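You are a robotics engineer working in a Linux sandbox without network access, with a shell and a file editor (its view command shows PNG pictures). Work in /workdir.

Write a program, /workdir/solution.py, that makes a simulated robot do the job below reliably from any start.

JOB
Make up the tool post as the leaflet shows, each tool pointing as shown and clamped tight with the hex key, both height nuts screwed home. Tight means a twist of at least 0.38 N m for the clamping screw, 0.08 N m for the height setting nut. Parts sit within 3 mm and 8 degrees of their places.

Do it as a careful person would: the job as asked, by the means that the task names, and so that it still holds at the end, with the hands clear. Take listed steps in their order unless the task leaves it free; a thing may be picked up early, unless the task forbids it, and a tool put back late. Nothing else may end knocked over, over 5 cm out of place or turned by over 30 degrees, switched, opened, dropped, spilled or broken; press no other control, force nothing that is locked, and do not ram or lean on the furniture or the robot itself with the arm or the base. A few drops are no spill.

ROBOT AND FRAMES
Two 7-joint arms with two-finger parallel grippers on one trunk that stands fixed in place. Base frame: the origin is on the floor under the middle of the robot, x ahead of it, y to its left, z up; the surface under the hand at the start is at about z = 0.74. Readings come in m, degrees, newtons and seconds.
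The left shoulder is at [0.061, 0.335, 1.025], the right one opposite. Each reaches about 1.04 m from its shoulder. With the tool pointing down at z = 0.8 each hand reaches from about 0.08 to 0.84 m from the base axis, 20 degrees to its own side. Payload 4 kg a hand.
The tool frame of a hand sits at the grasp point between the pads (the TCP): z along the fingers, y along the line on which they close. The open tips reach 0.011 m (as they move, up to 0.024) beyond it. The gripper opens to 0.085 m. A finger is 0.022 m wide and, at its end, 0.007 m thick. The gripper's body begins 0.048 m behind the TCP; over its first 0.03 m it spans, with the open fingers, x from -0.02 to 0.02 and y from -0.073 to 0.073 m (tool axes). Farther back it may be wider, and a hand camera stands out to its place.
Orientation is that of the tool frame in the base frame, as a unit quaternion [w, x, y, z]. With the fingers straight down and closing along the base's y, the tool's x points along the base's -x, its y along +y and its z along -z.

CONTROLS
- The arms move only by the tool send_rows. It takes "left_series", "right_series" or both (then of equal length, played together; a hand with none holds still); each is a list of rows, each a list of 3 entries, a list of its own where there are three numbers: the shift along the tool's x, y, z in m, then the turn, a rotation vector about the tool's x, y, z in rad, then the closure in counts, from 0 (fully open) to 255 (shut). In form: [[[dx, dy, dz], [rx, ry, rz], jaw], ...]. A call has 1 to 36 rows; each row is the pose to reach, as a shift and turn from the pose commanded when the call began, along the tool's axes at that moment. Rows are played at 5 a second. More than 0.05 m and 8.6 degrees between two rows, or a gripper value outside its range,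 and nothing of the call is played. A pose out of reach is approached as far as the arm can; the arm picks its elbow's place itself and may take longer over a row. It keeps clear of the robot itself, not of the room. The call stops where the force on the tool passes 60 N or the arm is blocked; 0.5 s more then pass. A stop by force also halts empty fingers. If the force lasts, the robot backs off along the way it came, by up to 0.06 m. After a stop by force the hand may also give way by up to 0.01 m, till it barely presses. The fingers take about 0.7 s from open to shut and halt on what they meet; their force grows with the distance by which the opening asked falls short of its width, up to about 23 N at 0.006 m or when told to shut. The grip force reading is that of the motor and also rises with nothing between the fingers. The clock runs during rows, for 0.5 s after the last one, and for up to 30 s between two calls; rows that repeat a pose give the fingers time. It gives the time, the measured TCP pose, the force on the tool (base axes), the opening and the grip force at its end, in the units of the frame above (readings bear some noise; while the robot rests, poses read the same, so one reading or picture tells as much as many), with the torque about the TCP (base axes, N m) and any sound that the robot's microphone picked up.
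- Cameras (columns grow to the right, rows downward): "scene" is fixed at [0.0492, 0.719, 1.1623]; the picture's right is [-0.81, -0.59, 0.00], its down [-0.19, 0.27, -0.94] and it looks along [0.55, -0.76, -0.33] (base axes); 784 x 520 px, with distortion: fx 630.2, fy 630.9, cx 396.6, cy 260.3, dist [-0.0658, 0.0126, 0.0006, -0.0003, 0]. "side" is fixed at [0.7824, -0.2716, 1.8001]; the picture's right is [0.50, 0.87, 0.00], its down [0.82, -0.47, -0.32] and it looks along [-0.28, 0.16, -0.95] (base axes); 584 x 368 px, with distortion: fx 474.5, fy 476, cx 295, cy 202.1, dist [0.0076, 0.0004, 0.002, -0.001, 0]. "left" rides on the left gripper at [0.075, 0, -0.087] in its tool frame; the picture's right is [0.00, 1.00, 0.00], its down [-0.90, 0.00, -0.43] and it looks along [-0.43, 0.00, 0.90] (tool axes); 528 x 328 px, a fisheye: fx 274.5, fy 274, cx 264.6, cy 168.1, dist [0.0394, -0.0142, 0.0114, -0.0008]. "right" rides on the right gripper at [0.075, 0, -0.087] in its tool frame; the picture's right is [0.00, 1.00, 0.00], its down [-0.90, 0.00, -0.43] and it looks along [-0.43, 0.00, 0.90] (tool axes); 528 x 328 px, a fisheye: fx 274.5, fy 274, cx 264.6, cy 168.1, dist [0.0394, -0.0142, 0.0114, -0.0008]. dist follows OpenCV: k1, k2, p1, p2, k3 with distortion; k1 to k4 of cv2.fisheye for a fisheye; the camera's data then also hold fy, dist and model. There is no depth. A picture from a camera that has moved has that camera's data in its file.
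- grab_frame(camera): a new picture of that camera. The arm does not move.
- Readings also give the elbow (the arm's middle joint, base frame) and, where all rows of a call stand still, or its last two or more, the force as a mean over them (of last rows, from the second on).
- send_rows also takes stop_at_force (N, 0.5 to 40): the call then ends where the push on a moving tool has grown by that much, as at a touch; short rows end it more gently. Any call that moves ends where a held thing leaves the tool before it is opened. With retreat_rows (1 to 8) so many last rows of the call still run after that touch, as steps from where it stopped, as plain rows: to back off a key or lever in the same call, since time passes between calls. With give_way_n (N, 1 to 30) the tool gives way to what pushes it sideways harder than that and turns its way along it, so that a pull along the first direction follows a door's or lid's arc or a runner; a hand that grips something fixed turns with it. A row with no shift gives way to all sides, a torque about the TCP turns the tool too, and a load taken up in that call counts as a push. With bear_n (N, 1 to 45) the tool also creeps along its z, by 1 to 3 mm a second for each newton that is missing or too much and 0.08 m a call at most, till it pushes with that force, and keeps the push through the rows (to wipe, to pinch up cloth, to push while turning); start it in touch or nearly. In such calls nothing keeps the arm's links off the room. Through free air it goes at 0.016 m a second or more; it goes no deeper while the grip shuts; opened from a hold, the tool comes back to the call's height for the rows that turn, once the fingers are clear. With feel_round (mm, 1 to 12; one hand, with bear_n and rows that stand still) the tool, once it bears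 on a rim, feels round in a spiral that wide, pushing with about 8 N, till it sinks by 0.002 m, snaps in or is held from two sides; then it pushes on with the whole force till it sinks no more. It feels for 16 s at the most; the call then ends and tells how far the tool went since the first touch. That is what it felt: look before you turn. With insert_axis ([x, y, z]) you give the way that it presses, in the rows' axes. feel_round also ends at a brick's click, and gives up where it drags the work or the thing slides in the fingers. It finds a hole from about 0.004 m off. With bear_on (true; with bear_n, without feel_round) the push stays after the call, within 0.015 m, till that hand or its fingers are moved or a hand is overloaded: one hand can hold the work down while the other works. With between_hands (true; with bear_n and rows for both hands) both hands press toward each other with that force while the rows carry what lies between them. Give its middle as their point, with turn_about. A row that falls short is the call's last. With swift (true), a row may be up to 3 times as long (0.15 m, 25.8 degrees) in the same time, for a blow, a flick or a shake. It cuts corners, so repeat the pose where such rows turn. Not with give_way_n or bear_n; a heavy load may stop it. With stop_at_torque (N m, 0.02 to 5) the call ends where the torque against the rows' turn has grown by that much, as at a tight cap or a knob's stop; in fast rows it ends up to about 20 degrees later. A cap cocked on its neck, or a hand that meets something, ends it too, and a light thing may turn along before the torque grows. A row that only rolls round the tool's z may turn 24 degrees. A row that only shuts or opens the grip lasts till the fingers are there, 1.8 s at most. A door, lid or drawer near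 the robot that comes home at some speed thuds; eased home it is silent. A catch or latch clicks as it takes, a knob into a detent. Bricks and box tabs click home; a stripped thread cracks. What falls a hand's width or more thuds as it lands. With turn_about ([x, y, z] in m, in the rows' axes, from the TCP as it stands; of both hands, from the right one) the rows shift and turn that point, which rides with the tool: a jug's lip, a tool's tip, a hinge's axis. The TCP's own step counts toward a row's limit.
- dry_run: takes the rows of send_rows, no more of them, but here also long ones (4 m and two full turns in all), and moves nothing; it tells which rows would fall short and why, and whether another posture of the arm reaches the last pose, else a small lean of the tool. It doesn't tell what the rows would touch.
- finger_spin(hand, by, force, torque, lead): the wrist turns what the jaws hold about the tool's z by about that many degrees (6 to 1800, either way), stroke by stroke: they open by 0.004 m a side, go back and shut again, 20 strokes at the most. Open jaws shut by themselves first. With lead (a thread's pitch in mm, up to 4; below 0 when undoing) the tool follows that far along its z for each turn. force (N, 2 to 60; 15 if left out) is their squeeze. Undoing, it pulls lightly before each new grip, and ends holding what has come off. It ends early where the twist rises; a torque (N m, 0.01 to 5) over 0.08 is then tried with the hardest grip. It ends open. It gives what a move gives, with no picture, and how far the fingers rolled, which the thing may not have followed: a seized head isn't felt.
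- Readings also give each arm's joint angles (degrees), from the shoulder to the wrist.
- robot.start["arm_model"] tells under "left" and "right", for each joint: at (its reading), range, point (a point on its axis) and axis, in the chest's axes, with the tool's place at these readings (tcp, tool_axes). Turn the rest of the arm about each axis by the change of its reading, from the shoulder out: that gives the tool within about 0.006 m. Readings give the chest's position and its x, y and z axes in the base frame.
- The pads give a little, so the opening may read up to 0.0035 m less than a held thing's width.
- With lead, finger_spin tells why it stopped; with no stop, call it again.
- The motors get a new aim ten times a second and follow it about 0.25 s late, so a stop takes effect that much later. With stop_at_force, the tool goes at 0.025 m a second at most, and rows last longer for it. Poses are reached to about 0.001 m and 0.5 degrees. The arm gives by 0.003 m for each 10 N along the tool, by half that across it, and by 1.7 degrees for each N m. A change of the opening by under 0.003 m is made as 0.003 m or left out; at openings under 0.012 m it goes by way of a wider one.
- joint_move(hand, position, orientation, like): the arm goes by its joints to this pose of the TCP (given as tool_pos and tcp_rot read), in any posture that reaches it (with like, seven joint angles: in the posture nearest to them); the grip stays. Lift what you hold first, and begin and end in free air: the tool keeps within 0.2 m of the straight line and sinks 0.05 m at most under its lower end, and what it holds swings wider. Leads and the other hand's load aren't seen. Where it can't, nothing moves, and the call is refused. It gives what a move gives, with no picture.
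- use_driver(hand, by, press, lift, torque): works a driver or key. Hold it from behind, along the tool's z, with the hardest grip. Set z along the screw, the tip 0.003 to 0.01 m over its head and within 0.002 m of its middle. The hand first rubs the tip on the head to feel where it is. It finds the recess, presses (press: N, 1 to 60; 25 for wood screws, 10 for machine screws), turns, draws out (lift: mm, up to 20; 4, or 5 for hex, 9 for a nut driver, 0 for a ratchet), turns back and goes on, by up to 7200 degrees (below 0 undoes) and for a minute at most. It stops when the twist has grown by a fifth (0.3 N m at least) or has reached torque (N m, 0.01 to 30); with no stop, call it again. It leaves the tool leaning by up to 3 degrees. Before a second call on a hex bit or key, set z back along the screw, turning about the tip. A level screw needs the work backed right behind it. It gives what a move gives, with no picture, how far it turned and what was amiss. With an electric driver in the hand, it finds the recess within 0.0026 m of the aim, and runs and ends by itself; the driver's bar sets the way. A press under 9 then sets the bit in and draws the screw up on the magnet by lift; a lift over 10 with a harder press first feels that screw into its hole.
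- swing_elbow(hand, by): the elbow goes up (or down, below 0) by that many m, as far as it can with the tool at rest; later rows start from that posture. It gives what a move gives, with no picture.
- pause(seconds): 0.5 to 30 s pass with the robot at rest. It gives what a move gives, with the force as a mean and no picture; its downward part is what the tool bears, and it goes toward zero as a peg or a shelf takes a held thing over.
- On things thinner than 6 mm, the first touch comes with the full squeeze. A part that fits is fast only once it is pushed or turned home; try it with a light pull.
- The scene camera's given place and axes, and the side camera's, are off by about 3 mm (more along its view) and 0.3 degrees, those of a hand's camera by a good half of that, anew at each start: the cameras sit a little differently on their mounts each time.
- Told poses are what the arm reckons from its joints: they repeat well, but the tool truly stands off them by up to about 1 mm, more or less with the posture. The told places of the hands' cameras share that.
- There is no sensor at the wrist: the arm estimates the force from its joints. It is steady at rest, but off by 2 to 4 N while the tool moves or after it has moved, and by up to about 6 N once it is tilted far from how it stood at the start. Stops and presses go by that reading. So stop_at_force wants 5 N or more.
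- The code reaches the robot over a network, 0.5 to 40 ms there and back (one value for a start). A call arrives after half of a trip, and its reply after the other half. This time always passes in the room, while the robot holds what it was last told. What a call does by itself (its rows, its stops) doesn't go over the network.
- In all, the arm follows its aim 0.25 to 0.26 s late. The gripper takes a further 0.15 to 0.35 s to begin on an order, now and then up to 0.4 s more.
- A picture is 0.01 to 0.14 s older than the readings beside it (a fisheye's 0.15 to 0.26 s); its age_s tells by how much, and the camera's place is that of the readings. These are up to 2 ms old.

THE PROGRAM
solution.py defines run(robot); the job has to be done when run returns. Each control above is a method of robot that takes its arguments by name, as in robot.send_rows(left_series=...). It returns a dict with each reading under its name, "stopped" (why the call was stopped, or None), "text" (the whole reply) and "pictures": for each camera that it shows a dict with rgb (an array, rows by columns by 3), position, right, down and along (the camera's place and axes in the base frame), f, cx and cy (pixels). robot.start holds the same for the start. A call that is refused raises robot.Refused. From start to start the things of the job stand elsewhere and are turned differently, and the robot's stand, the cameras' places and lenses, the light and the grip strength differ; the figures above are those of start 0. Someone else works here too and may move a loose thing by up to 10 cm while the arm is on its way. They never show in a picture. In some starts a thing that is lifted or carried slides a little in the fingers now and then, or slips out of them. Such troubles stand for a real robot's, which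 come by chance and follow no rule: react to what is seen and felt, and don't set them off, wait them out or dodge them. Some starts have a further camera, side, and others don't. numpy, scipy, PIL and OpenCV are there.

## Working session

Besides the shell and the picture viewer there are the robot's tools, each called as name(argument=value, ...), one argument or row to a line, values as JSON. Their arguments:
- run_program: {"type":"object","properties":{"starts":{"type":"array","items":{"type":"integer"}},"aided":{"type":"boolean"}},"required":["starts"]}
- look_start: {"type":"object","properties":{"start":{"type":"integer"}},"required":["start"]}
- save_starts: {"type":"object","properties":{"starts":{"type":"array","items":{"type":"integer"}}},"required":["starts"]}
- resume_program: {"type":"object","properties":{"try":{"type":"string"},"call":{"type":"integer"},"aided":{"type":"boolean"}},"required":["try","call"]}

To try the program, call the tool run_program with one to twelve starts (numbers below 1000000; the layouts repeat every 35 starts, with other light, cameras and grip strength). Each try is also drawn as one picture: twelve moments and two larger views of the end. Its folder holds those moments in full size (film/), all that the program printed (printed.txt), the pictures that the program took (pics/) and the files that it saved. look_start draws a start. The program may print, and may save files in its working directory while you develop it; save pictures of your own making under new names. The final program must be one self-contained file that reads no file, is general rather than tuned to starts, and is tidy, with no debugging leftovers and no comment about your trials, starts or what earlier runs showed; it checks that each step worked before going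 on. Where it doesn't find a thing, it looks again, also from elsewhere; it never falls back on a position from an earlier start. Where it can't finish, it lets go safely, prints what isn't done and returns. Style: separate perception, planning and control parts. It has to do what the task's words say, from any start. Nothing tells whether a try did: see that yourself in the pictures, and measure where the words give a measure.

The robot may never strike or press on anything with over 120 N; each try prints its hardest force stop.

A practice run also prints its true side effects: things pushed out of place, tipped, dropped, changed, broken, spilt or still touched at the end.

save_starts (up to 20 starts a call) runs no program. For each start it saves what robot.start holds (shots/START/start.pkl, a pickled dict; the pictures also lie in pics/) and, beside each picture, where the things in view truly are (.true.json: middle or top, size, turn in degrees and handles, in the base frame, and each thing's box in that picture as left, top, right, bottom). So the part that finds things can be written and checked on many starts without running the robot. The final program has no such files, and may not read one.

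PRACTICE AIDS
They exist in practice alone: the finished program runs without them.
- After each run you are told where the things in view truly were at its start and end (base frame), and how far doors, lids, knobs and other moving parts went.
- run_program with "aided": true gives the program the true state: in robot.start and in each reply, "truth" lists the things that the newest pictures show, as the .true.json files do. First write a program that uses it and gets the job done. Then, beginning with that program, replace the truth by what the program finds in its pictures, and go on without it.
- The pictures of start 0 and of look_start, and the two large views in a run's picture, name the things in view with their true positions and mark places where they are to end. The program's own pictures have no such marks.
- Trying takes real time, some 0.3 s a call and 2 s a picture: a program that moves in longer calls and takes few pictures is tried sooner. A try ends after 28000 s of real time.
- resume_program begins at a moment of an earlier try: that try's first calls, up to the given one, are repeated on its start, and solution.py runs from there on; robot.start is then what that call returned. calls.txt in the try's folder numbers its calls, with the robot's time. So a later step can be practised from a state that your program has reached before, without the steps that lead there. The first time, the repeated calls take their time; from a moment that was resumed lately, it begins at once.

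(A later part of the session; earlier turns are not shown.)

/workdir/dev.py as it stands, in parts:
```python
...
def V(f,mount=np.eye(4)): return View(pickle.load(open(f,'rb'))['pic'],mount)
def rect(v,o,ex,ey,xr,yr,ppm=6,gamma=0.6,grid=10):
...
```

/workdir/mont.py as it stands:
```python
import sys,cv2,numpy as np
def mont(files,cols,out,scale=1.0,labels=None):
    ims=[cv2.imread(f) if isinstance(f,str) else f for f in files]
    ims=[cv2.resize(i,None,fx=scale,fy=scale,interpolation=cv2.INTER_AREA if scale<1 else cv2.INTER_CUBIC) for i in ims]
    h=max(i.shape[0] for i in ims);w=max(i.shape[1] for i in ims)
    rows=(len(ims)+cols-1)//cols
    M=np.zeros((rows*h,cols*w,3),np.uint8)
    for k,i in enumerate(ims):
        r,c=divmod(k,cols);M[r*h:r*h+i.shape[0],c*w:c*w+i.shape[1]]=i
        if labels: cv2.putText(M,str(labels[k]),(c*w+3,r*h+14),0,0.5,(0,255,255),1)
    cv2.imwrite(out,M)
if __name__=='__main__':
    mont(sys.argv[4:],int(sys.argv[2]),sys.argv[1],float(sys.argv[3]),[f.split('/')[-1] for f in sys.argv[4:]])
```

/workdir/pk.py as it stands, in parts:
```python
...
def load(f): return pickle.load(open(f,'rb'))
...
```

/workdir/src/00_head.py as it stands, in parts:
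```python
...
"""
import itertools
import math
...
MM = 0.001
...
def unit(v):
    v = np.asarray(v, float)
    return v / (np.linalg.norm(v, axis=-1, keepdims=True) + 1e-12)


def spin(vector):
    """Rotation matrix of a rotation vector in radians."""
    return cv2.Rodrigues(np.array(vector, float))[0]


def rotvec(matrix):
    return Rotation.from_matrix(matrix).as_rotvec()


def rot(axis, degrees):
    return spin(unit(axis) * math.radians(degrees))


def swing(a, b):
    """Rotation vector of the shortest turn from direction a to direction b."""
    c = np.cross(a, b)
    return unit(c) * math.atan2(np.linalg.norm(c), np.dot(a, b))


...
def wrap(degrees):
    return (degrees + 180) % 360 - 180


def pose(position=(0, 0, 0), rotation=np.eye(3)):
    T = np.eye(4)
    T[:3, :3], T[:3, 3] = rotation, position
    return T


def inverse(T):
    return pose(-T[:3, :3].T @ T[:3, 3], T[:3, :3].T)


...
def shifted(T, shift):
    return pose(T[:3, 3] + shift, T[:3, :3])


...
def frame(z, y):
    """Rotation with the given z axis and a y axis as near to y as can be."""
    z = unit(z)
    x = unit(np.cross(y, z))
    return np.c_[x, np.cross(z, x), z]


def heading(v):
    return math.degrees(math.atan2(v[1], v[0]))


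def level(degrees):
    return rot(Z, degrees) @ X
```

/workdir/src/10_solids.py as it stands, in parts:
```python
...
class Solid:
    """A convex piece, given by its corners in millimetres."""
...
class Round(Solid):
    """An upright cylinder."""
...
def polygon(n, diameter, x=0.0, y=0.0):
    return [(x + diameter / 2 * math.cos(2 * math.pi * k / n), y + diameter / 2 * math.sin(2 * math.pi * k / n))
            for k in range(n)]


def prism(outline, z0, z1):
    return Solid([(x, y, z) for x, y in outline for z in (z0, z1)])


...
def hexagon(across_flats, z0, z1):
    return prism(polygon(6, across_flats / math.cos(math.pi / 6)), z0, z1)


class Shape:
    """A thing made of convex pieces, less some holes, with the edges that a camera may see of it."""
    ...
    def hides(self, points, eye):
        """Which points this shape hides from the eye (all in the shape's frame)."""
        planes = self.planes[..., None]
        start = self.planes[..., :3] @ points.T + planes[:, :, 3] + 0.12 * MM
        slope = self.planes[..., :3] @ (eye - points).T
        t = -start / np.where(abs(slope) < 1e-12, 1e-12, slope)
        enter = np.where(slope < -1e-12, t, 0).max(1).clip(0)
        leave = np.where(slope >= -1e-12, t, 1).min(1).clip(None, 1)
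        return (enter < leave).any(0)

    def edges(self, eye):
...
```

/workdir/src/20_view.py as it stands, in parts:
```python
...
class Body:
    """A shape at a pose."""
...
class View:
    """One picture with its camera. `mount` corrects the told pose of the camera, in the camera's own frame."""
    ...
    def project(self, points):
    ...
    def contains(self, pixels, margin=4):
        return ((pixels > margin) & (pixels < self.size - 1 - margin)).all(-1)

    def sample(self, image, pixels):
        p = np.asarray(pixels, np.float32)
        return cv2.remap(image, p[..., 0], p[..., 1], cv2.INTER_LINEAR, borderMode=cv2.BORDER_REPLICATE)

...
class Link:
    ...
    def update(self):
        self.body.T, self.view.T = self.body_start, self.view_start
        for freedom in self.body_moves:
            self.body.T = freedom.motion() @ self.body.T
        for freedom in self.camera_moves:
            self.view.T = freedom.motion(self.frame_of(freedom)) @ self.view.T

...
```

View /workdir/v/a.png

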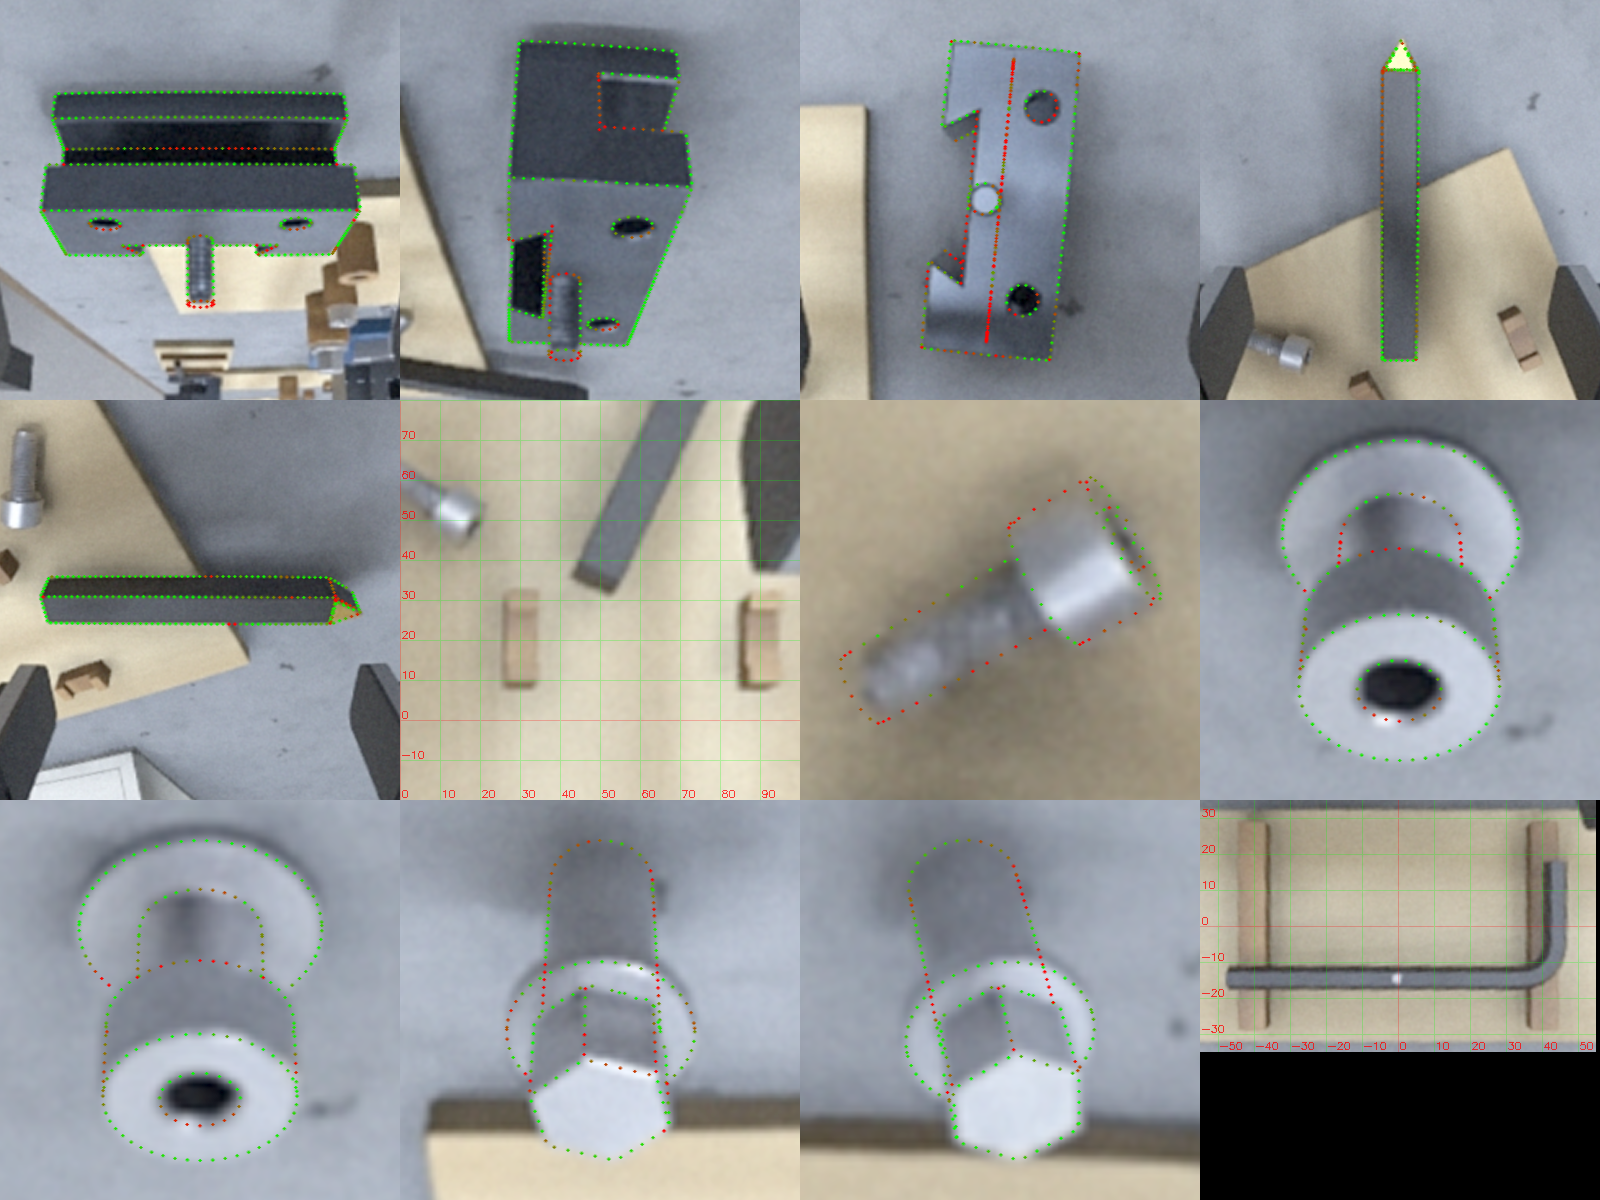

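```bash
cd /workdir; python3 - <<'E'
s=open('src/10_solids.py').read()
s=s.replace("""        planes = self.planes[..., None]
        start = self.planes[..., :3] @ points.T + planes[:, :, 3] + 0.12 * MM
        slope = self.planes[..., :3] @ (eye - points).T
        t = -start / np.where(abs(slope) < 1e-12, 1e-12, slope)
        enter = np.where(slope < -1e-12, t, 0).max(1).clip(0)
        leave = np.where(slope >= -1e-12, t, 1).min(1).clip(None, 1)
        return (enter < leave).any(0)
""","""        normals, offsets = self.planes[..., :3].astype(np.float32), self.planes[..., 3:].astype(np.float32)
        points = (points + 0.4 * MM * unit(eye - points)).astype(np.float32)
        slope = normals @ (eye.astype(np.float32) - points).T
        slope[slope == 0] = 1e-12
        t = -(normals @ points.T + offsets) / slope
        enter = (t * (slope < 0)).max(1).clip(0)
        leave = np.where(slope > 0, t, np.float32(1)).min(1).clip(None, 1)
        return (enter < leave).any(0)
""")
open('src/10_solids.py','w').write(s)
E
cat > t3.py <<'E'
exec(open('dev.py').read())
from scipy.optimize import least_squares
ML=pickle.load(open('mountL0.pkl','rb'))
vs=[V(f'runs/003_start0/l{i}.pkl',ML) for i in range(4)]
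# corners seen in the montage (rotated 180, x1.8): bottom-left, bottom-right of sheet, panel crossings
def px(i,x,y): return np.array([527-((x-950*(i%2))/1.8-0.22),327-((y-590*(i//2))/1.8-0.22)])
def tri(obs):
    return least_squares(lambda p:np.concatenate([vs[i].project(p)-px(i,x,y) for i,x,y in obs]),[0.85,0,0.8]).x
bl=tri([(0,181,393),(1,1195,512),(2,110,1075)]); br=tri([(0,729,387),(1,1845,465),(2,777,1076),(3,1608,1095)]); c=tri([(0,448,266),(1,1592,351),(2,438,936),(3,1210,940)]); d=tri([(0,444,123),(2,431,752),(1,1590,170)])
print(bl,br,c,d)
ex=unit(br-bl); n=unit(np.cross(ex,d-bl)); ey=np.cross(n,ex); print(ex,ey,n,np.linalg.norm(br-bl))
o=(bl+br)/2
a=[rect(vs[i],o,ex,ey,(30,140),(0,95),7,1,100) for i in (2,3)]; b=[rect(vs[i],o,ex,ey,(-140,-30),(0,95),7,1,100) for i in (1,)]
s=View({**json.load(open('shots/0/pics/000_scene.json')),'rgb':cv2.imread('shots/0/pics/000_scene.png')[:,:,::-1]})
mont([a[0],a[1],b[0],rect(s,o,ex,ey,(-220,220),(-20,360),1.75,1,50)],2,'v/a.png')
E
python3 t3.py
```

```text
[0.7655 0.2298 0.7402] [ 0.7731 -0.1985  0.735 ] [0.817  0.0151 0.8239] [0.8689 0.0174 0.897 ]
[ 0.0177 -0.9998 -0.0121] [ 0.5303 -0.0009  0.8478] [-0.8476 -0.0214  0.5302] 0.4284390889584535
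```

View /workdir/v/a.png

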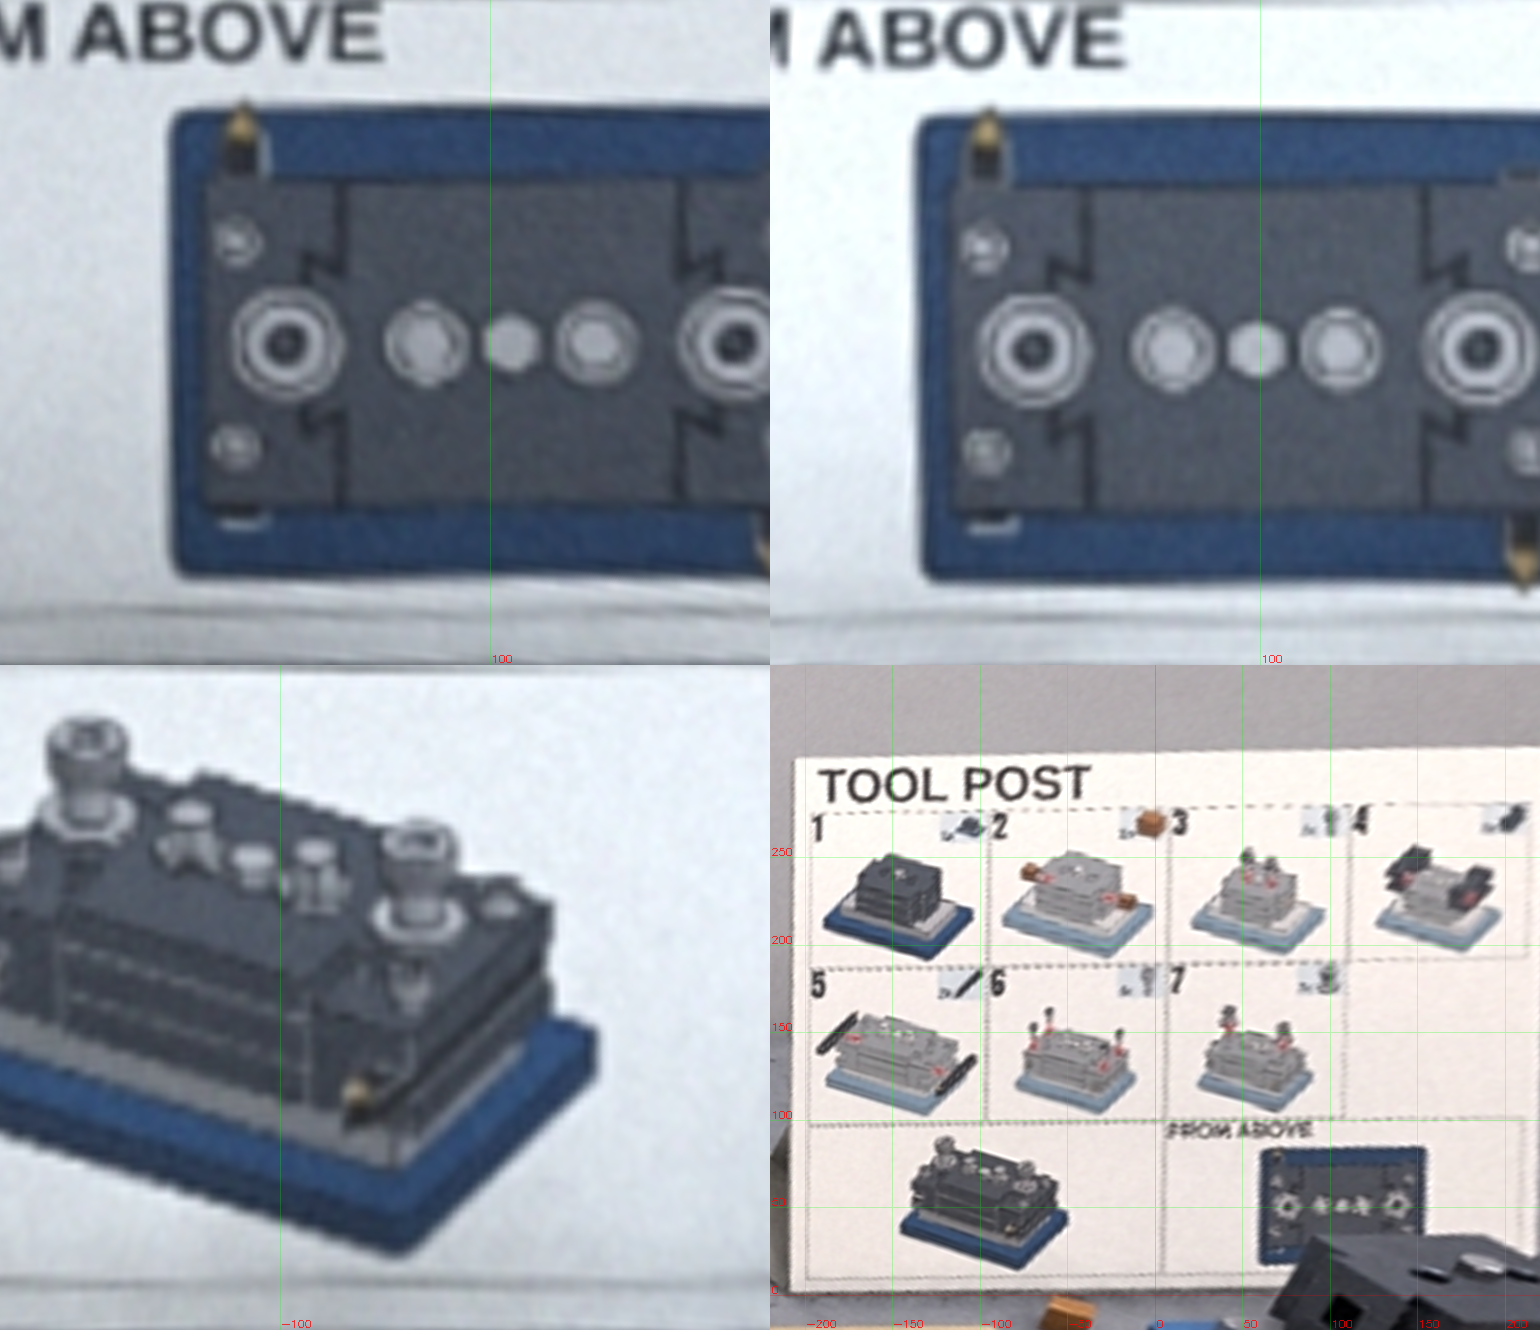

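```bash
cd /workdir; cat > src/12_shapes.py <<'E'
BOTH = (1, -1)
BLOCK_TOP, HOLDER_HEIGHT, BOARD_TOP = 76, 37.5, 9

# The block: x runs along the tools, the dovetails are at +y and -y, z = 0 is the bench.
BLOCK = Shape('block', [
    prism([(a * x, b * y) for a in BOTH for b in BOTH for x, y in ((60, 80), (55, 85))], 0, 14),
    box(-37.7, 37.7, -69.8, 69.8, 14, 30), box(-41.9, 41.9, -41.9, 41.9, 30, BLOCK_TOP), hexagon(14.8, BLOCK_TOP, 83),
    *[prism([(-16.4, s * 41.9), (16.4, s * 41.9), (22.5, s * 50.9), (-22.5, s * 50.9)], 30, BLOCK_TOP) for s in BOTH]],
    [*[Round(15, 56, BLOCK_TOP, 0, s * 21) for s in BOTH],
     *[box(-8.3, 8.3, s * 30, s * 50.9, 45.7, 62.3) for s in BOTH]], step=3, skin_step=4)

# The holder: the groove is at -x, the slot for the tool at +x.
STUD_X, HOLE_X, HOLE_Y, SLOT_FLOOR = -4, 8.5, 26, 8.7
HOLDER = Shape('holder', [
    box(-8.4, 0, -42, 42, 0, HOLDER_HEIGHT), box(0, 17.5, -42, 42, 0, SLOT_FLOOR),
    box(0, 17.5, -42, 42, 23.7, HOLDER_HEIGHT), Round(7.3, HOLDER_HEIGHT, 55, STUD_X),
    *[prism([(-17.5, s * 17.6), (-8.4, s * 23.5), (-8.4, s * 42), (-17.5, s * 42)], 0, HOLDER_HEIGHT) for s in BOTH]],
    [Round(8.5, 30, HOLDER_HEIGHT, HOLE_X, s * HOLE_Y) for s in BOTH], step=2)

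# The tool: its point is at +x, with the gold insert on top.
TOOL = Shape('tool', [box(-54, 43.5, -5.9, 5.9, 0, 11.9), prism([(43.5, -5.9), (43.5, 5.9), (53.5, 0)], 0, 11.9)],
             step=2)
PLUNGER = Shape('plunger', [box(-9.9, 9.9, -7.9, 7.9, 0, 15.9)])
SPINDLE = Shape('spindle', [Round(13.9, 0, 28), Round(21.9, 28, 32), hexagon(13.9, 32, 44)])
SCREW = Shape('screw', [Round(7.3, 0, 20), Round(12.7, 20, 28)], [Round(6.6, 24, 28)], step=1.2)
NUT = Shape('nut', [Round(28, 0, 3), Round(15, 3, 19), Round(21.5, 19, 31)], [Round(8.8, 0, 31)])


def hex_bar(*stations):
    """Pieces of a hexagonal bar that lies in the x-z plane, through stations (x, z, its direction there)."""
    rings = [[(x - r * math.sin(math.radians(a)), y, z + r * math.cos(math.radians(a))) for r, y in polygon(6, 6.9)]
             for x, z, a in stations]
    return [Solid(a + b) for a, b in zip(rings, rings[1:])]


# The hex key: the long arm runs up z from its tip, the short arm along +x.
KEY = Shape('key', hex_bar((0, 0, 90), (0, 82.5, 90), (1.2, 87, 60), (4.5, 90.3, 30), (9, 91.5, 0), (32.5, 91.5, 0)),
            step=2, skin_step=2.5)
REST = Shape('rest', [box(-65, 65, -35, 35, 0, 8), *[box(x - 4, x + 4, -30, 30, 8, 16) for x in (-42.3, 42.3)]],
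             step=3, skin_step=4)

SOCKETS = ((-50, 24, 39, 15), (5, 16.5, 31, 8.5), (55, 16.5, 31, 8.5))    # y, diameter, top, bore
SOCKET_X = -25


def board_shape(side):
    cradles = [box(x - 3, x + 3, side * (20 + y0), side * (20 + y1), z0, z1) for x in (30, 90)
               for y0, y1, z0, z1 in ((-10.5, 10.5, BOARD_TOP, 15), (-10.5, -6.5, 15, 18), (6.5, 10.5, 15, 18))]
    return Shape('board', [box(-115, 115, -85, 85, 0, BOARD_TOP), *cradles,
                           *[Round(d, BOARD_TOP, top, SOCKET_X, side * y) for y, d, top, _ in SOCKETS]],
                 [Round(bore, BOARD_TOP, top, SOCKET_X, side * y) for y, _, top, bore in SOCKETS], step=3, skin_step=4)


BOARDS = {side: board_shape(side) for side in BOTH}

# The leaflet stands on its lower edge and leans back, towards +x.
LEAFLET_UP = rot(Y, 32) @ Z
LEAFLET = Shape('leaflet', [Solid([up * LEAFLET_UP + y * Y + back * X
                                   for up in (0, 305) for y in (-215, 215) for back in (0, 1.5)])], step=6, skin_step=8)
LEAFLET_STAND = Shape('stand', [Solid([(x, y, z) for y in (-170, 170) for x, z in ((5, 0), (170, 0), (90, 130))])],
                      step=20, skin_step=8)


def tip_reach(width):
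    """How far the finger tips stand beyond the TCP at an opening (both in millimetres)."""
    return math.sqrt(57.5 ** 2 - (width / 2 - 5.5) ** 2) - 33


def pad_solids(width):
    tip = tip_reach(width)
    return [box(-11, 11, s * width / 2, s * (width / 2 + 7), tip - 37.5, tip) for s in BOTH]


@functools.cache
def hand_shape(width):
    """The gripper, its camera and the wrist in the tool frame, at an opening in whole millimetres."""
    h, tip = width / 2, tip_reach(width)
    backs = [box(-10, 10, s * (h + 7), s * (h + 14), tip - 37.5, tip - 3.5) for s in BOTH]
    links = [Solid([(a * x, s * y, z) for a in BOTH for x, y, z in (
        (15, h, tip - 36), (15, h + 15, tip - 34), (15, h + 36, tip - 39), (19, 69 + h / 7, -62),
        (20, 69 + h / 7, -92), (20, 6, -62), (20, 6, -92))]) for s in BOTH]
    return Shape('hand', [*pad_solids(width), *backs, *links, box(-20, 20, -40, 40, -104, -46), Round(80, -150, -102),
                          box(-58, -30, -22, 22, -121, -82), box(36, 97, -16, 16, -126, -82),
                          box(30, 82, -48, 48, -175, -142), Round(96, -350, -150)], step=50, skin_step=12)


@functools.cache
def finger_screen(width):
    """The fingers, a little enlarged, as they stand in their camera's way."""
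    h, tip = width / 2, tip_reach(width)
    return Shape('fingers', [solid for s in BOTH for solid in (
        box(-12, 12, s * (h + 0.3), s * (h + 15), tip - 38, tip + 1),
        Solid([(a * x, s * y, z) for a in BOTH for x, y, z in (
            (16, h - 1, tip - 34), (16, h + 16, tip - 31), (17, h + 39, tip - 37), (21, 78, -62), (21, 5, -62))]))],
        step=50, skin_step=50)


E
sed -i 's/^import itertools/import functools\nimport itertools/' src/00_head.py
cat > src/40_reach.py <<'E'
# ======================================================================================================
# Planning
# ======================================================================================================

DOWN = np.diag([-1.0, 1.0, -1.0])
CAMERA = pose([0.075, 0, -0.087], frame([-0.43, 0, 0.903], [-0.903, 0, -0.43]))


class Reach:
    """What an arm can reach with its elbow up."""

    def __init__(self, model, chest):
        points, tool_z = np.array(model['point']), np.array(model['tool_axes'][2])
        self.shoulder = chest + points[1]
        self.upper, self.fore = np.linalg.norm(points[3] - points[1]), np.linalg.norm(points[5] - points[3])
        self.hand = np.linalg.norm(np.array(model['tcp']) - points[5])
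        self.roll_sign = np.sign(np.dot(model['axis'][6], tool_z))

    def posture(self, poses):
        """Distance from shoulder to wrist, bend of the wrist and roll of the last joint, for poses of the tool."""
        T = np.asarray(poses)
        z = T[..., :3, 2]
        span = T[..., :3, 3] - self.hand * z - self.shoulder
        length = np.linalg.norm(span, axis=-1, keepdims=True)
        along = span / length
        a = (self.upper ** 2 - self.fore ** 2 + length ** 2) / (2 * length)
        elbow = a * along + np.sqrt((self.upper ** 2 - a ** 2).clip(0)) * unit(Z - along * along[..., 2:])
        forearm = unit(span - elbow)
        hinge = np.cross(z, forearm)
        bend = np.degrees(np.arccos((forearm * z).sum(-1).clip(-1, 1)))
        roll = np.degrees(np.arctan2((hinge * T[..., :3, 0]).sum(-1), (hinge * T[..., :3, 1]).sum(-1)))
        return length[..., 0], bend, roll

    def strain(self, poses, roll=None):
        """0 for an easy pose, growing towards the arm's limits, infinite beyond them."""
        length, bend, own_roll = self.posture(poses)
        roll = own_roll if roll is None else roll
        slack = self.upper + self.fore - length
        nearness = np.array([(0.06 - slack) / 0.052, (0.45 - length) / 0.13, (bend - 95) / 17, (45 - bend) / 27,
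                             (abs(roll) - 105) / 47]).clip(0)
        return np.where(nearness.max(0) > 1, np.inf, (nearness ** 2).sum(0))

    def line(self, start, goal, roll, step=0.045, turn=8.0):
        """Poses on a straight way, rolling the way round that the last joint (now at `roll`) allows."""
        leans = [swing(-Z, T[:3, 2]) for T in (start, goal)]
        yaws = [heading(-(spin(-lean) @ T[:3, 0])) for lean, T in zip(leans, (start, goal))]
        short = wrap(yaws[1] - yaws[0])
        best = None
        for by in (short, short - math.copysign(360, short)):
            sweep = abs(by) + math.degrees(np.linalg.norm(leans[1] - leans[0]))
            n = max(1, math.ceil(np.linalg.norm(goal[:3, 3] - start[:3, 3]) / step), math.ceil(sweep / turn))
            poses = [pose(start[:3, 3] + t * (goal - start)[:3, 3],
                          spin(leans[0] + t * (leans[1] - leans[0])) @ rot(Z, yaws[0] + t * by) @ DOWN)
                     for t in np.arange(n + 1) / n]
            rolls = np.unwrap(np.r_[roll, self.posture(poses)[2]], period=360)[1:]
            if best is None or abs(rolls[-1]) < abs(best[1][-1]):
                best = poses[1:], rolls[1:]
            if abs(rolls[-1]) < 180:
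                break
        return best


def camera_pose(target, azimuth, dip, distance):
    """Tool pose whose camera looks at the target, facing that azimuth and dipped so far below the level."""
    along = rot(Z, azimuth) @ rot(Y, dip)
    return pose(np.asarray(target) - distance * along[:, 0], frame(along[:, 0], along[:, 2])) @ inverse(CAMERA)


E
cat > src/60_arm.py <<'E'
# ======================================================================================================
# Control
# ======================================================================================================

SHUT = 255


class Trouble(Exception):
    """A step did not go as planned; it may be tried again after a new look."""


def jaw_for(width):
    return int(np.clip(round((0.0853 - width) / 0.000335), 0, SHUT))


class Arm:
    """One arm with its gripper and camera. Every move starts from the measured pose."""

    def __init__(self, robot, side, readings):
        self.robot, self.side, self.readings = robot, side, readings
        self.sign = 1 if side == 'left' else -1
        self.reach = Reach(robot.start['arm_model'][side], np.array(robot.start['chest position']))
        self.mount = np.eye(4)
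        self.jaw = jaw_for(self.width)
        self.held = None       # the part in the fingers
        self.grip = None       # its pose in the tool frame

    def reading(self, name):
        return self.readings[f'{self.side}_{name}']

    @property
    def T(self):
        w, x, y, z = self.reading('tcp_rot')
        return pose(self.reading('tool_pos'), Rotation.from_quat([x, y, z, w]).as_matrix())

    @property
    def width(self):
        return self.reading('width')

    @property
    def force(self):
        return np.array(self.reading('force'))

    @property
    def roll(self):
        return self.reach.roll_sign * self.reading('joint angles')[6]

    def call(self, control, **arguments):
        try:
            reply = getattr(self.robot, control)(**arguments)
        except self.robot.Refused as refusal:
            raise Trouble(f'{control} was refused: {refusal}') from None
        self.readings.update(reply)
        if self.held is not None:
            self.held.T = self.T @ self.grip
        return reply

    def rows(self, poses):
        back = inverse(self.T)
        return [[(back @ T)[:3, 3].tolist(), rotvec((back @ T)[:3, :3]).tolist(), self.jaw] for T in poses]

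    def play(self, poses, **options):
        """Run through the poses; gives the last reply, which tells whether the arm was stopped."""
        for first in range(0, len(poses), 36):
            part = poses[first:first + 36]
            if first:
                gap = part[0] @ inverse(poses[first - 1])
                if np.linalg.norm(self.T[:3, 3] - poses[first - 1][:3, 3]) > 0.004:
                    break
            reply = self.call('send_rows', **{f'{self.side}_series': self.rows(part)}, **options)
            if reply['stopped']:
                break
        return reply

    def glide(self, goal, step=0.045, turn=7.5, rest=0, **options):
        poses = self.reach.line(self.T, goal, self.roll, step, turn)[0]
        return self.play(poses + [goal] * rest, **options)

    def set_jaw(self, jaw):
        self.jaw = jaw
        return self.call('send_rows', **{f'{self.side}_series': [[[0, 0, 0], [0, 0, 0], jaw]]})

    def view(self, picture):
        view = View(picture, self.mount, [Body(finger_screen(round(self.width / MM)), self.T)])
        view.arm, view.tool, view.width = self, self.T, self.width
        return view

    def look(self):
        return self.view(self.robot.grab_frame(camera=self.side)['pictures'][self.side])


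E
cat > src/25_coarse.py <<'E'
def grid_points(x_range, y_range, cell, height):
    xs, ys = np.arange(*x_range, cell), np.arange(*y_range, cell)
    return np.stack(np.broadcast_arrays(xs[:, None], ys[None, :], height), -1)


def spot_block(views, bench):
    """Where the blue foot plate is, to a centimetre or two; None if no view shows it."""
    cell = 0.005
    points = grid_points((0.3, 0.95), (-0.5, 0.5), cell, bench + 0.014)
    votes = np.zeros(points.shape[:2], np.float32)
    for view in views:
        pixels = view.project(points)
        seen = view.contains(pixels)
        colour = view.sample(view.smooth, pixels)
        blueness = np.log((colour[..., 2] + 10) / (colour[..., 0] + 10))
        if seen.any():
            votes += seen * (blueness - np.median(blueness[seen]) > 0.4)
    share = cv2.blur(votes.clip(0, 2), (round(0.17 / cell), round(0.12 / cell)))
    if share.max() < 0.15:
        return None
    return points[share > 0.9 * share.max()].mean(0) - 0.014 * Z


E
cat > build.sh <<'E'
#!/bin/bash
# usage: build.sh [exp file]  -> solution.py
cd /workdir
if [ -n "$1" ]; then cat src/[0-9]*.py devhooks.py $1 > solution.py; else cat src/[0-9]*.py > solution.py; fi
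python3 -m py_compile solution.py && wc -l solution.py
E
chmod +x build.sh
cat > devhooks.py <<'E'

import pickle, time
np.set_printoptions(precision=4, suppress=True, linewidth=160)
_look, _call = Arm.look, Arm.call
SHOTS = []
def look(self, name=''):
    pic = self.robot.grab_frame(camera=self.side)['pictures'][self.side]
    pickle.dump({'pic': pic, 'side': self.side, 'T': self.T, 'width': self.width, 'name': name, 'mount': self.mount}, open('s%03d.pkl' % len(SHOTS), 'wb'))
    SHOTS.append(name)
    return self.view(pic)
def call(self, control, **a):
    r = _call(self, control, **a)
    ex = [l for l in r['text'].split('\n') if not l.startswith(('left_', 'right_', 'chest', 't:')) and 'joints allow' not in l]
    if ex: print('  #', r.get('t'), control, ex)
    return r
Arm.look, Arm.call = look, call
E
cat > t4.py <<'E'
t0=__import__('time').time()
exec(open('dev.py').read()); print('load',time.time()-t0)
def truth(i):
    T={}
    for f in glob.glob(f'shots/{i%35}/pics/*.true.json'):
        for t in json.load(open(f))['things']: T[(t['name'],tuple(t['centre']))]=t
    return list(T.values())
rel=[]
for i in range(35):
    s=pickle.load(open(f'shots/{i}/start.pkl','rb'))
    p=spot_block([View(x) for x in s['pictures'].values()],0.74)
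    th=truth(i); print(i,np.round(p[:2]*1000),[(t['name'][:3],t['centre'][:2]) for t in th if 'board' in t['name'] or 'block' in t['name']],end=' | ' if i%2==0 else '\n')
    rel+=[np.array(t['centre'][:2])-p[:2] for t in th]
rel=np.array(rel); print(rel.min(0),rel.max(0),np.percentile(rel,[2,98],axis=0))
E
python3 t4.py
```

```text
load 1.9069948196411133
0 [639. -10.] [('sec', [0.605, 0.225])] | 1 [647.  -1.] []
2 [636.  21.] [('sec', [0.602, 0.261])] | 3 [650.  88.] [('fir', [0.606, -0.162]), ('sec', [0.605, 0.325])]
4 [646.  22.] [('sec', [0.605, 0.275])] | 5 [598.  19.] [('sec', [0.555, 0.275]), ('too', [0.605, 0.03])]
6 [697.  -8.] [('fir', [0.649, -0.256])] | 7 [ 582. -124.] [('fir', [0.555, -0.365]), ('sec', [0.555, 0.125])]
8 [682.  54.] [('fir', [0.655, -0.215])] | 9 [ 689. -120.] [('sec', [0.656, 0.12])]
10 [679.  57.] [] | 11 [642.  19.] [('fir', [0.605, -0.215])]
12 [641.  36.] [('fir', [0.605, -0.215])] | 13 [642.  39.] [('sec', [0.605, 0.275])]
14 [703.  -1.] [('sec', [0.655, 0.225])] | 15 [597.  43.] [('sec', [0.555, 0.275]), ('fir', [0.555, -0.215])]
16 [685.  -9.] [('sec', [0.646, 0.276])] | 17 [741.  23.] []
18 [686.  51.] [] | 19 [735.  81.] []
20 [ 641. -109.] [] | 21 [748.  85.] [('fir', [0.705, -0.165])]
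22 [718. -32.] [('fir', [0.705, -0.265])] | 23 [681.  47.] [('sec', [0.655, 0.275])]
24 [646.  22.] [('sec', [0.605, 0.275])] | 25 [ 653. -123.] [('fir', [0.605, -0.365])]
26 [645. -57.] [('fir', [0.605, -0.315])] | 27 [684.  88.] []
28 [ 742. -113.] [] | 29 [632.  -9.] [('too', [0.655, -0.02]), ('sec', [0.605, 0.225])]
30 [590.  -8.] [('fir', [0.57, -0.263])] | 31 [631. -81.] [('fir', [0.605, -0.315])]
32 [602. -73.] [('sec', [0.555, 0.175])] | 33 [681.  45.] [('fir', [0.655, -0.215])]
34 [699. -58.] [('fir', [0.655, -0.315])] | [-0.2313 -0.4889] [0.2265 0.4275] [[-0.2091 -0.3964]
 [ 0.1084  0.3875]]
```

```bash
cd /workdir; cat > t5.py <<'E'
exec(open('dev.py').read())
for i in (0,3,14,17,19,21,22,28):
    s=pickle.load(open(f'shots/{i}/start.pkl','rb'))
    r=Reach(s['arm_model']['left'],np.array(s['chest position'])); print(i,s['chest position'],s['chest axes'][0],r.shoulder,r.upper,r.fore,r.hand,s['left_tool_pos'],s['right_tool_pos'],list(s['pictures']))
print([ (i,np.round(pickle.load(open(f'shots/{i}/start.pkl','rb'))['chest position'],3).tolist()) for i in range(35) if abs(pickle.load(open(f'shots/{i}/start.pkl','rb'))['chest position'][2]-1.025)>0.002])
E
python3 t5.py
```

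```text
0 [-0.0, 0.0001, 1.025] [1.0, 0.0004, 0.0] [0.0608 0.3354 1.025 ] 0.42074090602174635 0.3144611422735725 0.30950016155084636 [0.4341, 0.1516, 1.0965] [0.4061, -0.2155, 1.1038] ['scene', 'right', 'left', 'side']
3 [-0.0001, -0.0, 1.0247] [1.0, 0.0, 0.0] [0.057  0.3345 1.0247] 0.4209047516956776 0.3144215164393175 0.30950016155084636 [0.4808, 0.2542, 1.0609] [0.5028, -0.2068, 1.0495] ['scene', 'right', 'left', 'side']
14 [0.0001, 0.0001, 1.0247] [1.0, 0.0004, 0.0] [0.0591 0.3354 1.0247] 0.4208055370358142 0.3144488034640934 0.30950008077543373 [0.5128, 0.1796, 1.0109] [0.4133, -0.2016, 1.1057] ['scene', 'right', 'left', 'side']
17 [-0.0001, -0.0, 1.0249] [1.0, 0.0, 0.0] [0.0592 0.3353 1.0249] 0.42084528035847096 0.3143971691984519 0.3095000646203487 [0.5124, 0.1812, 1.0276] [0.5046, -0.2011, 1.0242] ['scene', 'right', 'left', 'side']
19 [0.0001, 0.0002, 1.0246] [1.0, 0.0004, 0.0] [0.0599 0.3356 1.0246] 0.4208033982752516 0.31444937589379945 0.3095000646203487 [0.4156, 0.1966, 1.0881] [0.416, -0.1972, 1.0807] ['scene', 'right', 'left', 'side']
21 [-0.0, 0.0, 1.0247] [1.0, 0.0004, 0.0] [0.0599 0.3354 1.0247] 0.42078380434612733 0.3145105721593473 0.30950219708428567 [0.4257, 0.1743, 1.0753] [0.5263, -0.2535, 1.0042] ['scene', 'right', 'left', 'side']
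22 [0.0, 0.0, 1.0247] [1.0, 0.0004, 0.0] [0.0579 0.3349 1.0247] 0.4207703768090144 0.31442218433183117 0.30950001615508843 [0.3355, 0.5427, 1.0733] [0.4707, -0.2722, 1.0731] ['scene', 'right', 'left', 'side']
28 [0.0001, 0.0, 1.0248] [1.0, 0.0004, 0.0] [0.0623 0.3349 1.0248] 0.4207593730387952 0.3144652127024546 0.3095001292406838 [0.5427, 0.0378, 1.0674] [0.4675, -0.4412, 1.064] ['scene', 'right', 'left', 'side']
[]
```

```bash
cd /workdir; cat > exp.py <<'E'
def run(robot):
    readings = dict(robot.start)
    arms = [Arm(robot, s, readings) for s in ('left', 'right')]
    pics = robot.start['pictures']
    pickle.dump(robot.start, open('start.pkl', 'wb'))
    b = spot_block([View(p) for p in pics.values()], 0.74) + 0.012 * X
    def go(a, T):
        if min(a.T[2, 3], T[2, 3]) < 0.90 and np.linalg.norm(a.T[:3,3]-T[:3,3])>0.02:
            if a.T[2,3] < 0.90: a.glide(shifted(a.T, (0.905 - a.T[2, 3]) * Z-0.02*X))
            if T[2,3] < 0.90: a.glide(shifted(T, (0.905 - T[2, 3]) * Z-0.02*X))
        a.glide(T, rest=2)
    def park(a): go(a, pose([0.33, a.sign * 0.45, 1.03], rot(Z, a.sign * 130) @ DOWN))
    for a in arms: park(a)
    for a in arms:
        ys = [b[1] + a.sign * (0.065 + 0.13 * k) for k in range(4)]
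        spots = [(b[0] - 0.13 + 0.03 * (-1) ** k, y) for k, y in enumerate(ys[::-1])] + [(b[0] + 0.05 - 0.03 * (-1) ** k, y) for k, y in enumerate(ys)]
        for x, y in spots:
            c = [camera_pose([x, y, 0.74], 180, dip, 0.28) for dip in (90, 100, 110)]
            s = a.reach.strain(c) + [0, .3, .6]
            go(a, c[np.argmin(s)]); a.look('survey')
        for az in (70, 140, 220, 290):
            c = [camera_pose(b + 0.06 * Z, az + d, dip, 0.2) for dip in (65, 75, 85, 95, 105) for d in (0, -20, 20)]
            c = sorted(c, key=lambda T: a.reach.strain(T))
            if np.isfinite(a.reach.strain(c[0])): go(a, c[0]); a.look('block')
        if a.sign == (1 if b[1] > 0.05 else -1):
            c = [camera_pose(b + [0.115, -0.07, 0] + 0.06 * LEAFLET_UP, az, dip, 0.18) for dip in (50, 60) for az in range(-60, 61, 15)]
            c = sorted(c, key=lambda T: a.reach.strain(T))
            go(a, c[0]); a.look('leaflet'); print('leaf', a.reach.strain(c[0]))
        park(a)
    if b[0] > 0.74:
        a = arms[0]; a.set_jaw(150)
        T = pose(b + [0.065, 0, 0.17], rot(Y, -20) @ rot(Z, 180) @ DOWN)
        go(a, shifted(T,-0.04*X)); a.glide(shifted(T, -0.05*Z)); a.glide(shifted(T, -0.092 * Z), stop_at_force=10); print(a.T[:3, 3], a.force)
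        for k in range(6):
            a.glide(shifted(a.T, -0.01 * X), step=0.004, stop_at_force=35); print(a.T[:3, 3], a.force)
            if a.force[0]>30: break
        a.glide(shifted(a.T, 0.01 * X + 0.08 * Z), rest=2); a.look('after')
E
./build.sh exp.py
```

```text
772 solution.py
```

run_program(
  starts=[21,7],
)

```text
start 21: the program ran to its end; ended at 97 s after 71 calls; force stops 0; side effects: none; picture: runs/007_start21/film.png
truly, at the start (base frame, m): locking plunger middle [0.579, -0.176, 0.752], turned 153.0 degrees; cam spindle middle [0.581, -0.23, 0.762], turned -17.0 degrees; spare tool holder middle [0.701, -0.054, 0.768], turned 95.0 degrees; spare turning tool middle [0.727, -0.26, 0.754], turned -178.0 degrees; locking plunger middle [0.517, 0.293, 0.748], turned 167.0 degrees; cam spindle middle [0.68, 0.275, 0.773], turned -90.0 degrees; spare tool holder middle [0.619, 0.333, 0.777], turned -170.0 degrees; spare turning tool middle [0.78, 0.23, 0.754], turned 141.0 degrees; clamping screw middle [0.68, -0.17, 0.765], turned -90.0 degrees; clamping screw middle [0.652, -0.274, 0.745], turned -161.0 degrees; height setting nut middle [0.773, -0.145, 0.764], turned 170.0 degrees; clamping screw middle [0.68, 0.33, 0.765], turned -90.0 degrees; clamping screw middle [0.666, 0.43, 0.745], turned 101.0 degrees; height setting nut middle [0.696, 0.489, 0.755], turned 180.0 degrees; first holder board middle [0.705, -0.165, 0.759], turned -90.0 degrees; large hex key middle [0.585, 0.124, 0.759], turned -79.0 degrees
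truly, at the end (base frame, m): locking plunger middle [0.579, -0.176, 0.752], turned 153.0 degrees; cam spindle middle [0.581, -0.23, 0.762], turned -17.0 degrees; spare tool holder middle [0.701, -0.054, 0.768], turned 95.0 degrees; spare turning tool middle [0.727, -0.26, 0.754], turned -178.0 degrees; locking plunger middle [0.517, 0.293, 0.748], turned 167.0 degrees; cam spindle middle [0.68, 0.275, 0.773], turned -90.0 degrees; spare tool holder middle [0.619, 0.333, 0.777], turned -170.0 degrees; spare turning tool middle [0.78, 0.23, 0.754], turned 141.0 degrees; clamping screw middle [0.68, -0.17, 0.765], turned -90.0 degrees; clamping screw middle [0.652, -0.274, 0.745], turned -161.0 degrees; height setting nut middle [0.773, -0.145, 0.764], turned 170.0 degrees; clamping screw middle [0.68, 0.33, 0.765], turned -90.0 degrees; clamping screw middle [0.666, 0.43, 0.745], turned 101.0 degrees; height setting nut middle [0.696, 0.489, 0.755], turned 180.0 degrees; tool post block middle [0.723, 0.081, 0.781], turned -90.0 degrees; tool post leaflet middle [0.997, 0.121, 0.873], turned -99.0 degrees
  # 44.4 send_rows ['left hand out of reach, approached as far as the arm can: row 9 (row 9: joint 4 at its end (1 is at the shoulder); short by 0.006 m and 3.0 degrees)']
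  # 45.4 send_rows ['left hand out of reach, approached as far as the arm can: row 1 (row 1: joint 4 at its end (1 is at the shoulder); short by 0.01 m and 4.0 degrees)']
leaf inf
[0.8253 0.0842 0.8174] [-0.4 -0.8  0.4]
[0.8155 0.0845 0.8184] [-0.3 -0.3  0.1]
[0.8083 0.0843 0.8189] [ 6.1 -2.1 -0.1]
[0.8048 0.0863 0.8231] [19.6 -1.4 -1.5]
[0.7966 0.087  0.8245] [22.3 -0.9  0.1]
[0.7877 0.0871 0.8263] [21.9 -1.3  1.1]
[0.7776 0.0876 0.8277] [21.3 -0.2  1.8]

start 7: the program ran to its end; ended at 88 s after 64 calls; force stops 0; side effects: none; picture: runs/007_start7/film.png
truly, at the start (base frame, m): locking plunger middle [0.487, -0.261, 0.748], turned 160.0 degrees; cam spindle middle [0.468, -0.485, 0.762], turned 122.0 degrees; spare tool holder middle [0.602, -0.251, 0.768], turned 83.0 degrees; spare turning tool middle [0.673, -0.466, 0.753], turned 21.0 degrees; locking plunger middle [0.711, 0.255, 0.748], turned 38.0 degrees; cam spindle middle [0.564, 0.13, 0.771], turned -159.0 degrees; spare tool holder middle [0.69, 0.081, 0.772], turned -177.0 degrees; spare turning tool middle [0.444, 0.237, 0.746], turned 124.0 degrees; clamping screw middle [0.53, -0.37, 0.765], turned -90.0 degrees; clamping screw middle [0.562, -0.396, 0.754], turned 41.0 degrees; height setting nut middle [0.401, -0.411, 0.755], turned 162.0 degrees; clamping screw middle [0.586, 0.088, 0.754], turned 25.0 degrees; clamping screw middle [0.57, 0.182, 0.754], turned 30.0 degrees; height setting nut middle [0.538, 0.006, 0.755], turned 94.0 degrees; first holder board middle [0.555, -0.365, 0.759], turned -90.0 degrees; second holder board middle [0.555, 0.125, 0.759], turned -90.0 degrees
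truly, at the end (base frame, m): locking plunger middle [0.487, -0.261, 0.748], turned 160.0 degrees; cam spindle middle [0.468, -0.485, 0.762], turned 122.0 degrees; spare tool holder middle [0.602, -0.251, 0.768], turned 83.0 degrees; spare turning tool middle [0.673, -0.466, 0.753], turned 21.0 degrees; locking plunger middle [0.711, 0.255, 0.748], turned 38.0 degrees; cam spindle middle [0.564, 0.13, 0.771], turned -159.0 degrees; spare tool holder middle [0.69, 0.081, 0.772], turned -177.0 degrees; spare turning tool middle [0.444, 0.237, 0.746], turned 124.0 degrees; clamping screw middle [0.53, -0.37, 0.765], turned -90.0 degrees; clamping screw middle [0.562, -0.396, 0.754], turned 41.0 degrees; height setting nut middle [0.401, -0.411, 0.755], turned 162.0 degrees; clamping screw middle [0.586, 0.088, 0.754], turned 25.0 degrees; clamping screw middle [0.57, 0.182, 0.754], turned 30.0 degrees; height setting nut middle [0.538, 0.006, 0.755], turned 94.0 degrees; first holder board middle [0.555, -0.365, 0.759], turned -90.0 degrees; large hex key middle [0.452, -0.13, 0.759], turned -99.0 degrees
leaf 0.013903474739017627
```

```bash
cd /workdir; cat >> dev.py <<'E'
def truth(i):
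    T={}
    for f in glob.glob(f'/workdir/shots/{i%35}/pics/*.true.json'):
        for t in json.load(open(f))['things']: T[(t['name'],tuple(t['centre']))]=t
    return list(T.values())
E
python3 - <<'E'
exec(open('dev.py').read())
for i in range(35):
    o=[(t['name'].split()[-1],t['tilt']) for t in truth(i) if t['tilt']>14 and not(t['name']=='clamping screw' and 78<t['tilt']<83)]
    if o: print(i,o,end='; ')
s=open('exp.py').read()
s=s[:s.index("    if b[0] > 0.74")]
s=s.replace("if a.sign == (1 if b[1] > 0.05 else -1):","if a.sign == -1:").replace("go(a, c[0]); a.look('leaflet'); print('leaf', a.reach.strain(c[0]))","if np.isfinite(a.reach.strain(c[0])): go(a, c[0]); a.look('leaflet')").replace("for dip in (50, 60) for az in range(-60, 61, 15)","for dip in (40, 50, 60) for az in range(-60, 61, 10)")
open('exp.py','w').write(s)
E
./build.sh exp.py
```

```text
1 [('nut', 98)]; 2 [('spindle', 82)]; 3 [('tool', 90)]; 4 [('tool', 87)]; 6 [('tool', 86)]; 7 [('plunger', 90), ('holder', 21)]; 9 [('plunger', 90)]; 13 [('holder', 90), ('nut', 98)]; 16 [('holder', 19)]; 18 [('tool', 179), ('nut', 98)]; 19 [('screw', 110)]; 20 [('tool', 90), ('screw', 74)]; 21 [('plunger', 38)]; 23 [('tool', 17), ('nut', 98)]; 24 [('nut', 98)]; 25 [('plunger', 90)]; 27 [('tool', 95)]; 28 [('screw', 109)]; 30 [('tool', 179)]; 31 [('nut', 21)]; 32 [('screw', 53)]; 33 [('tool', 90)]; 34 [('spindle', 82), ('holder', 18), ('tool', 90)]; 764 solution.py
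```

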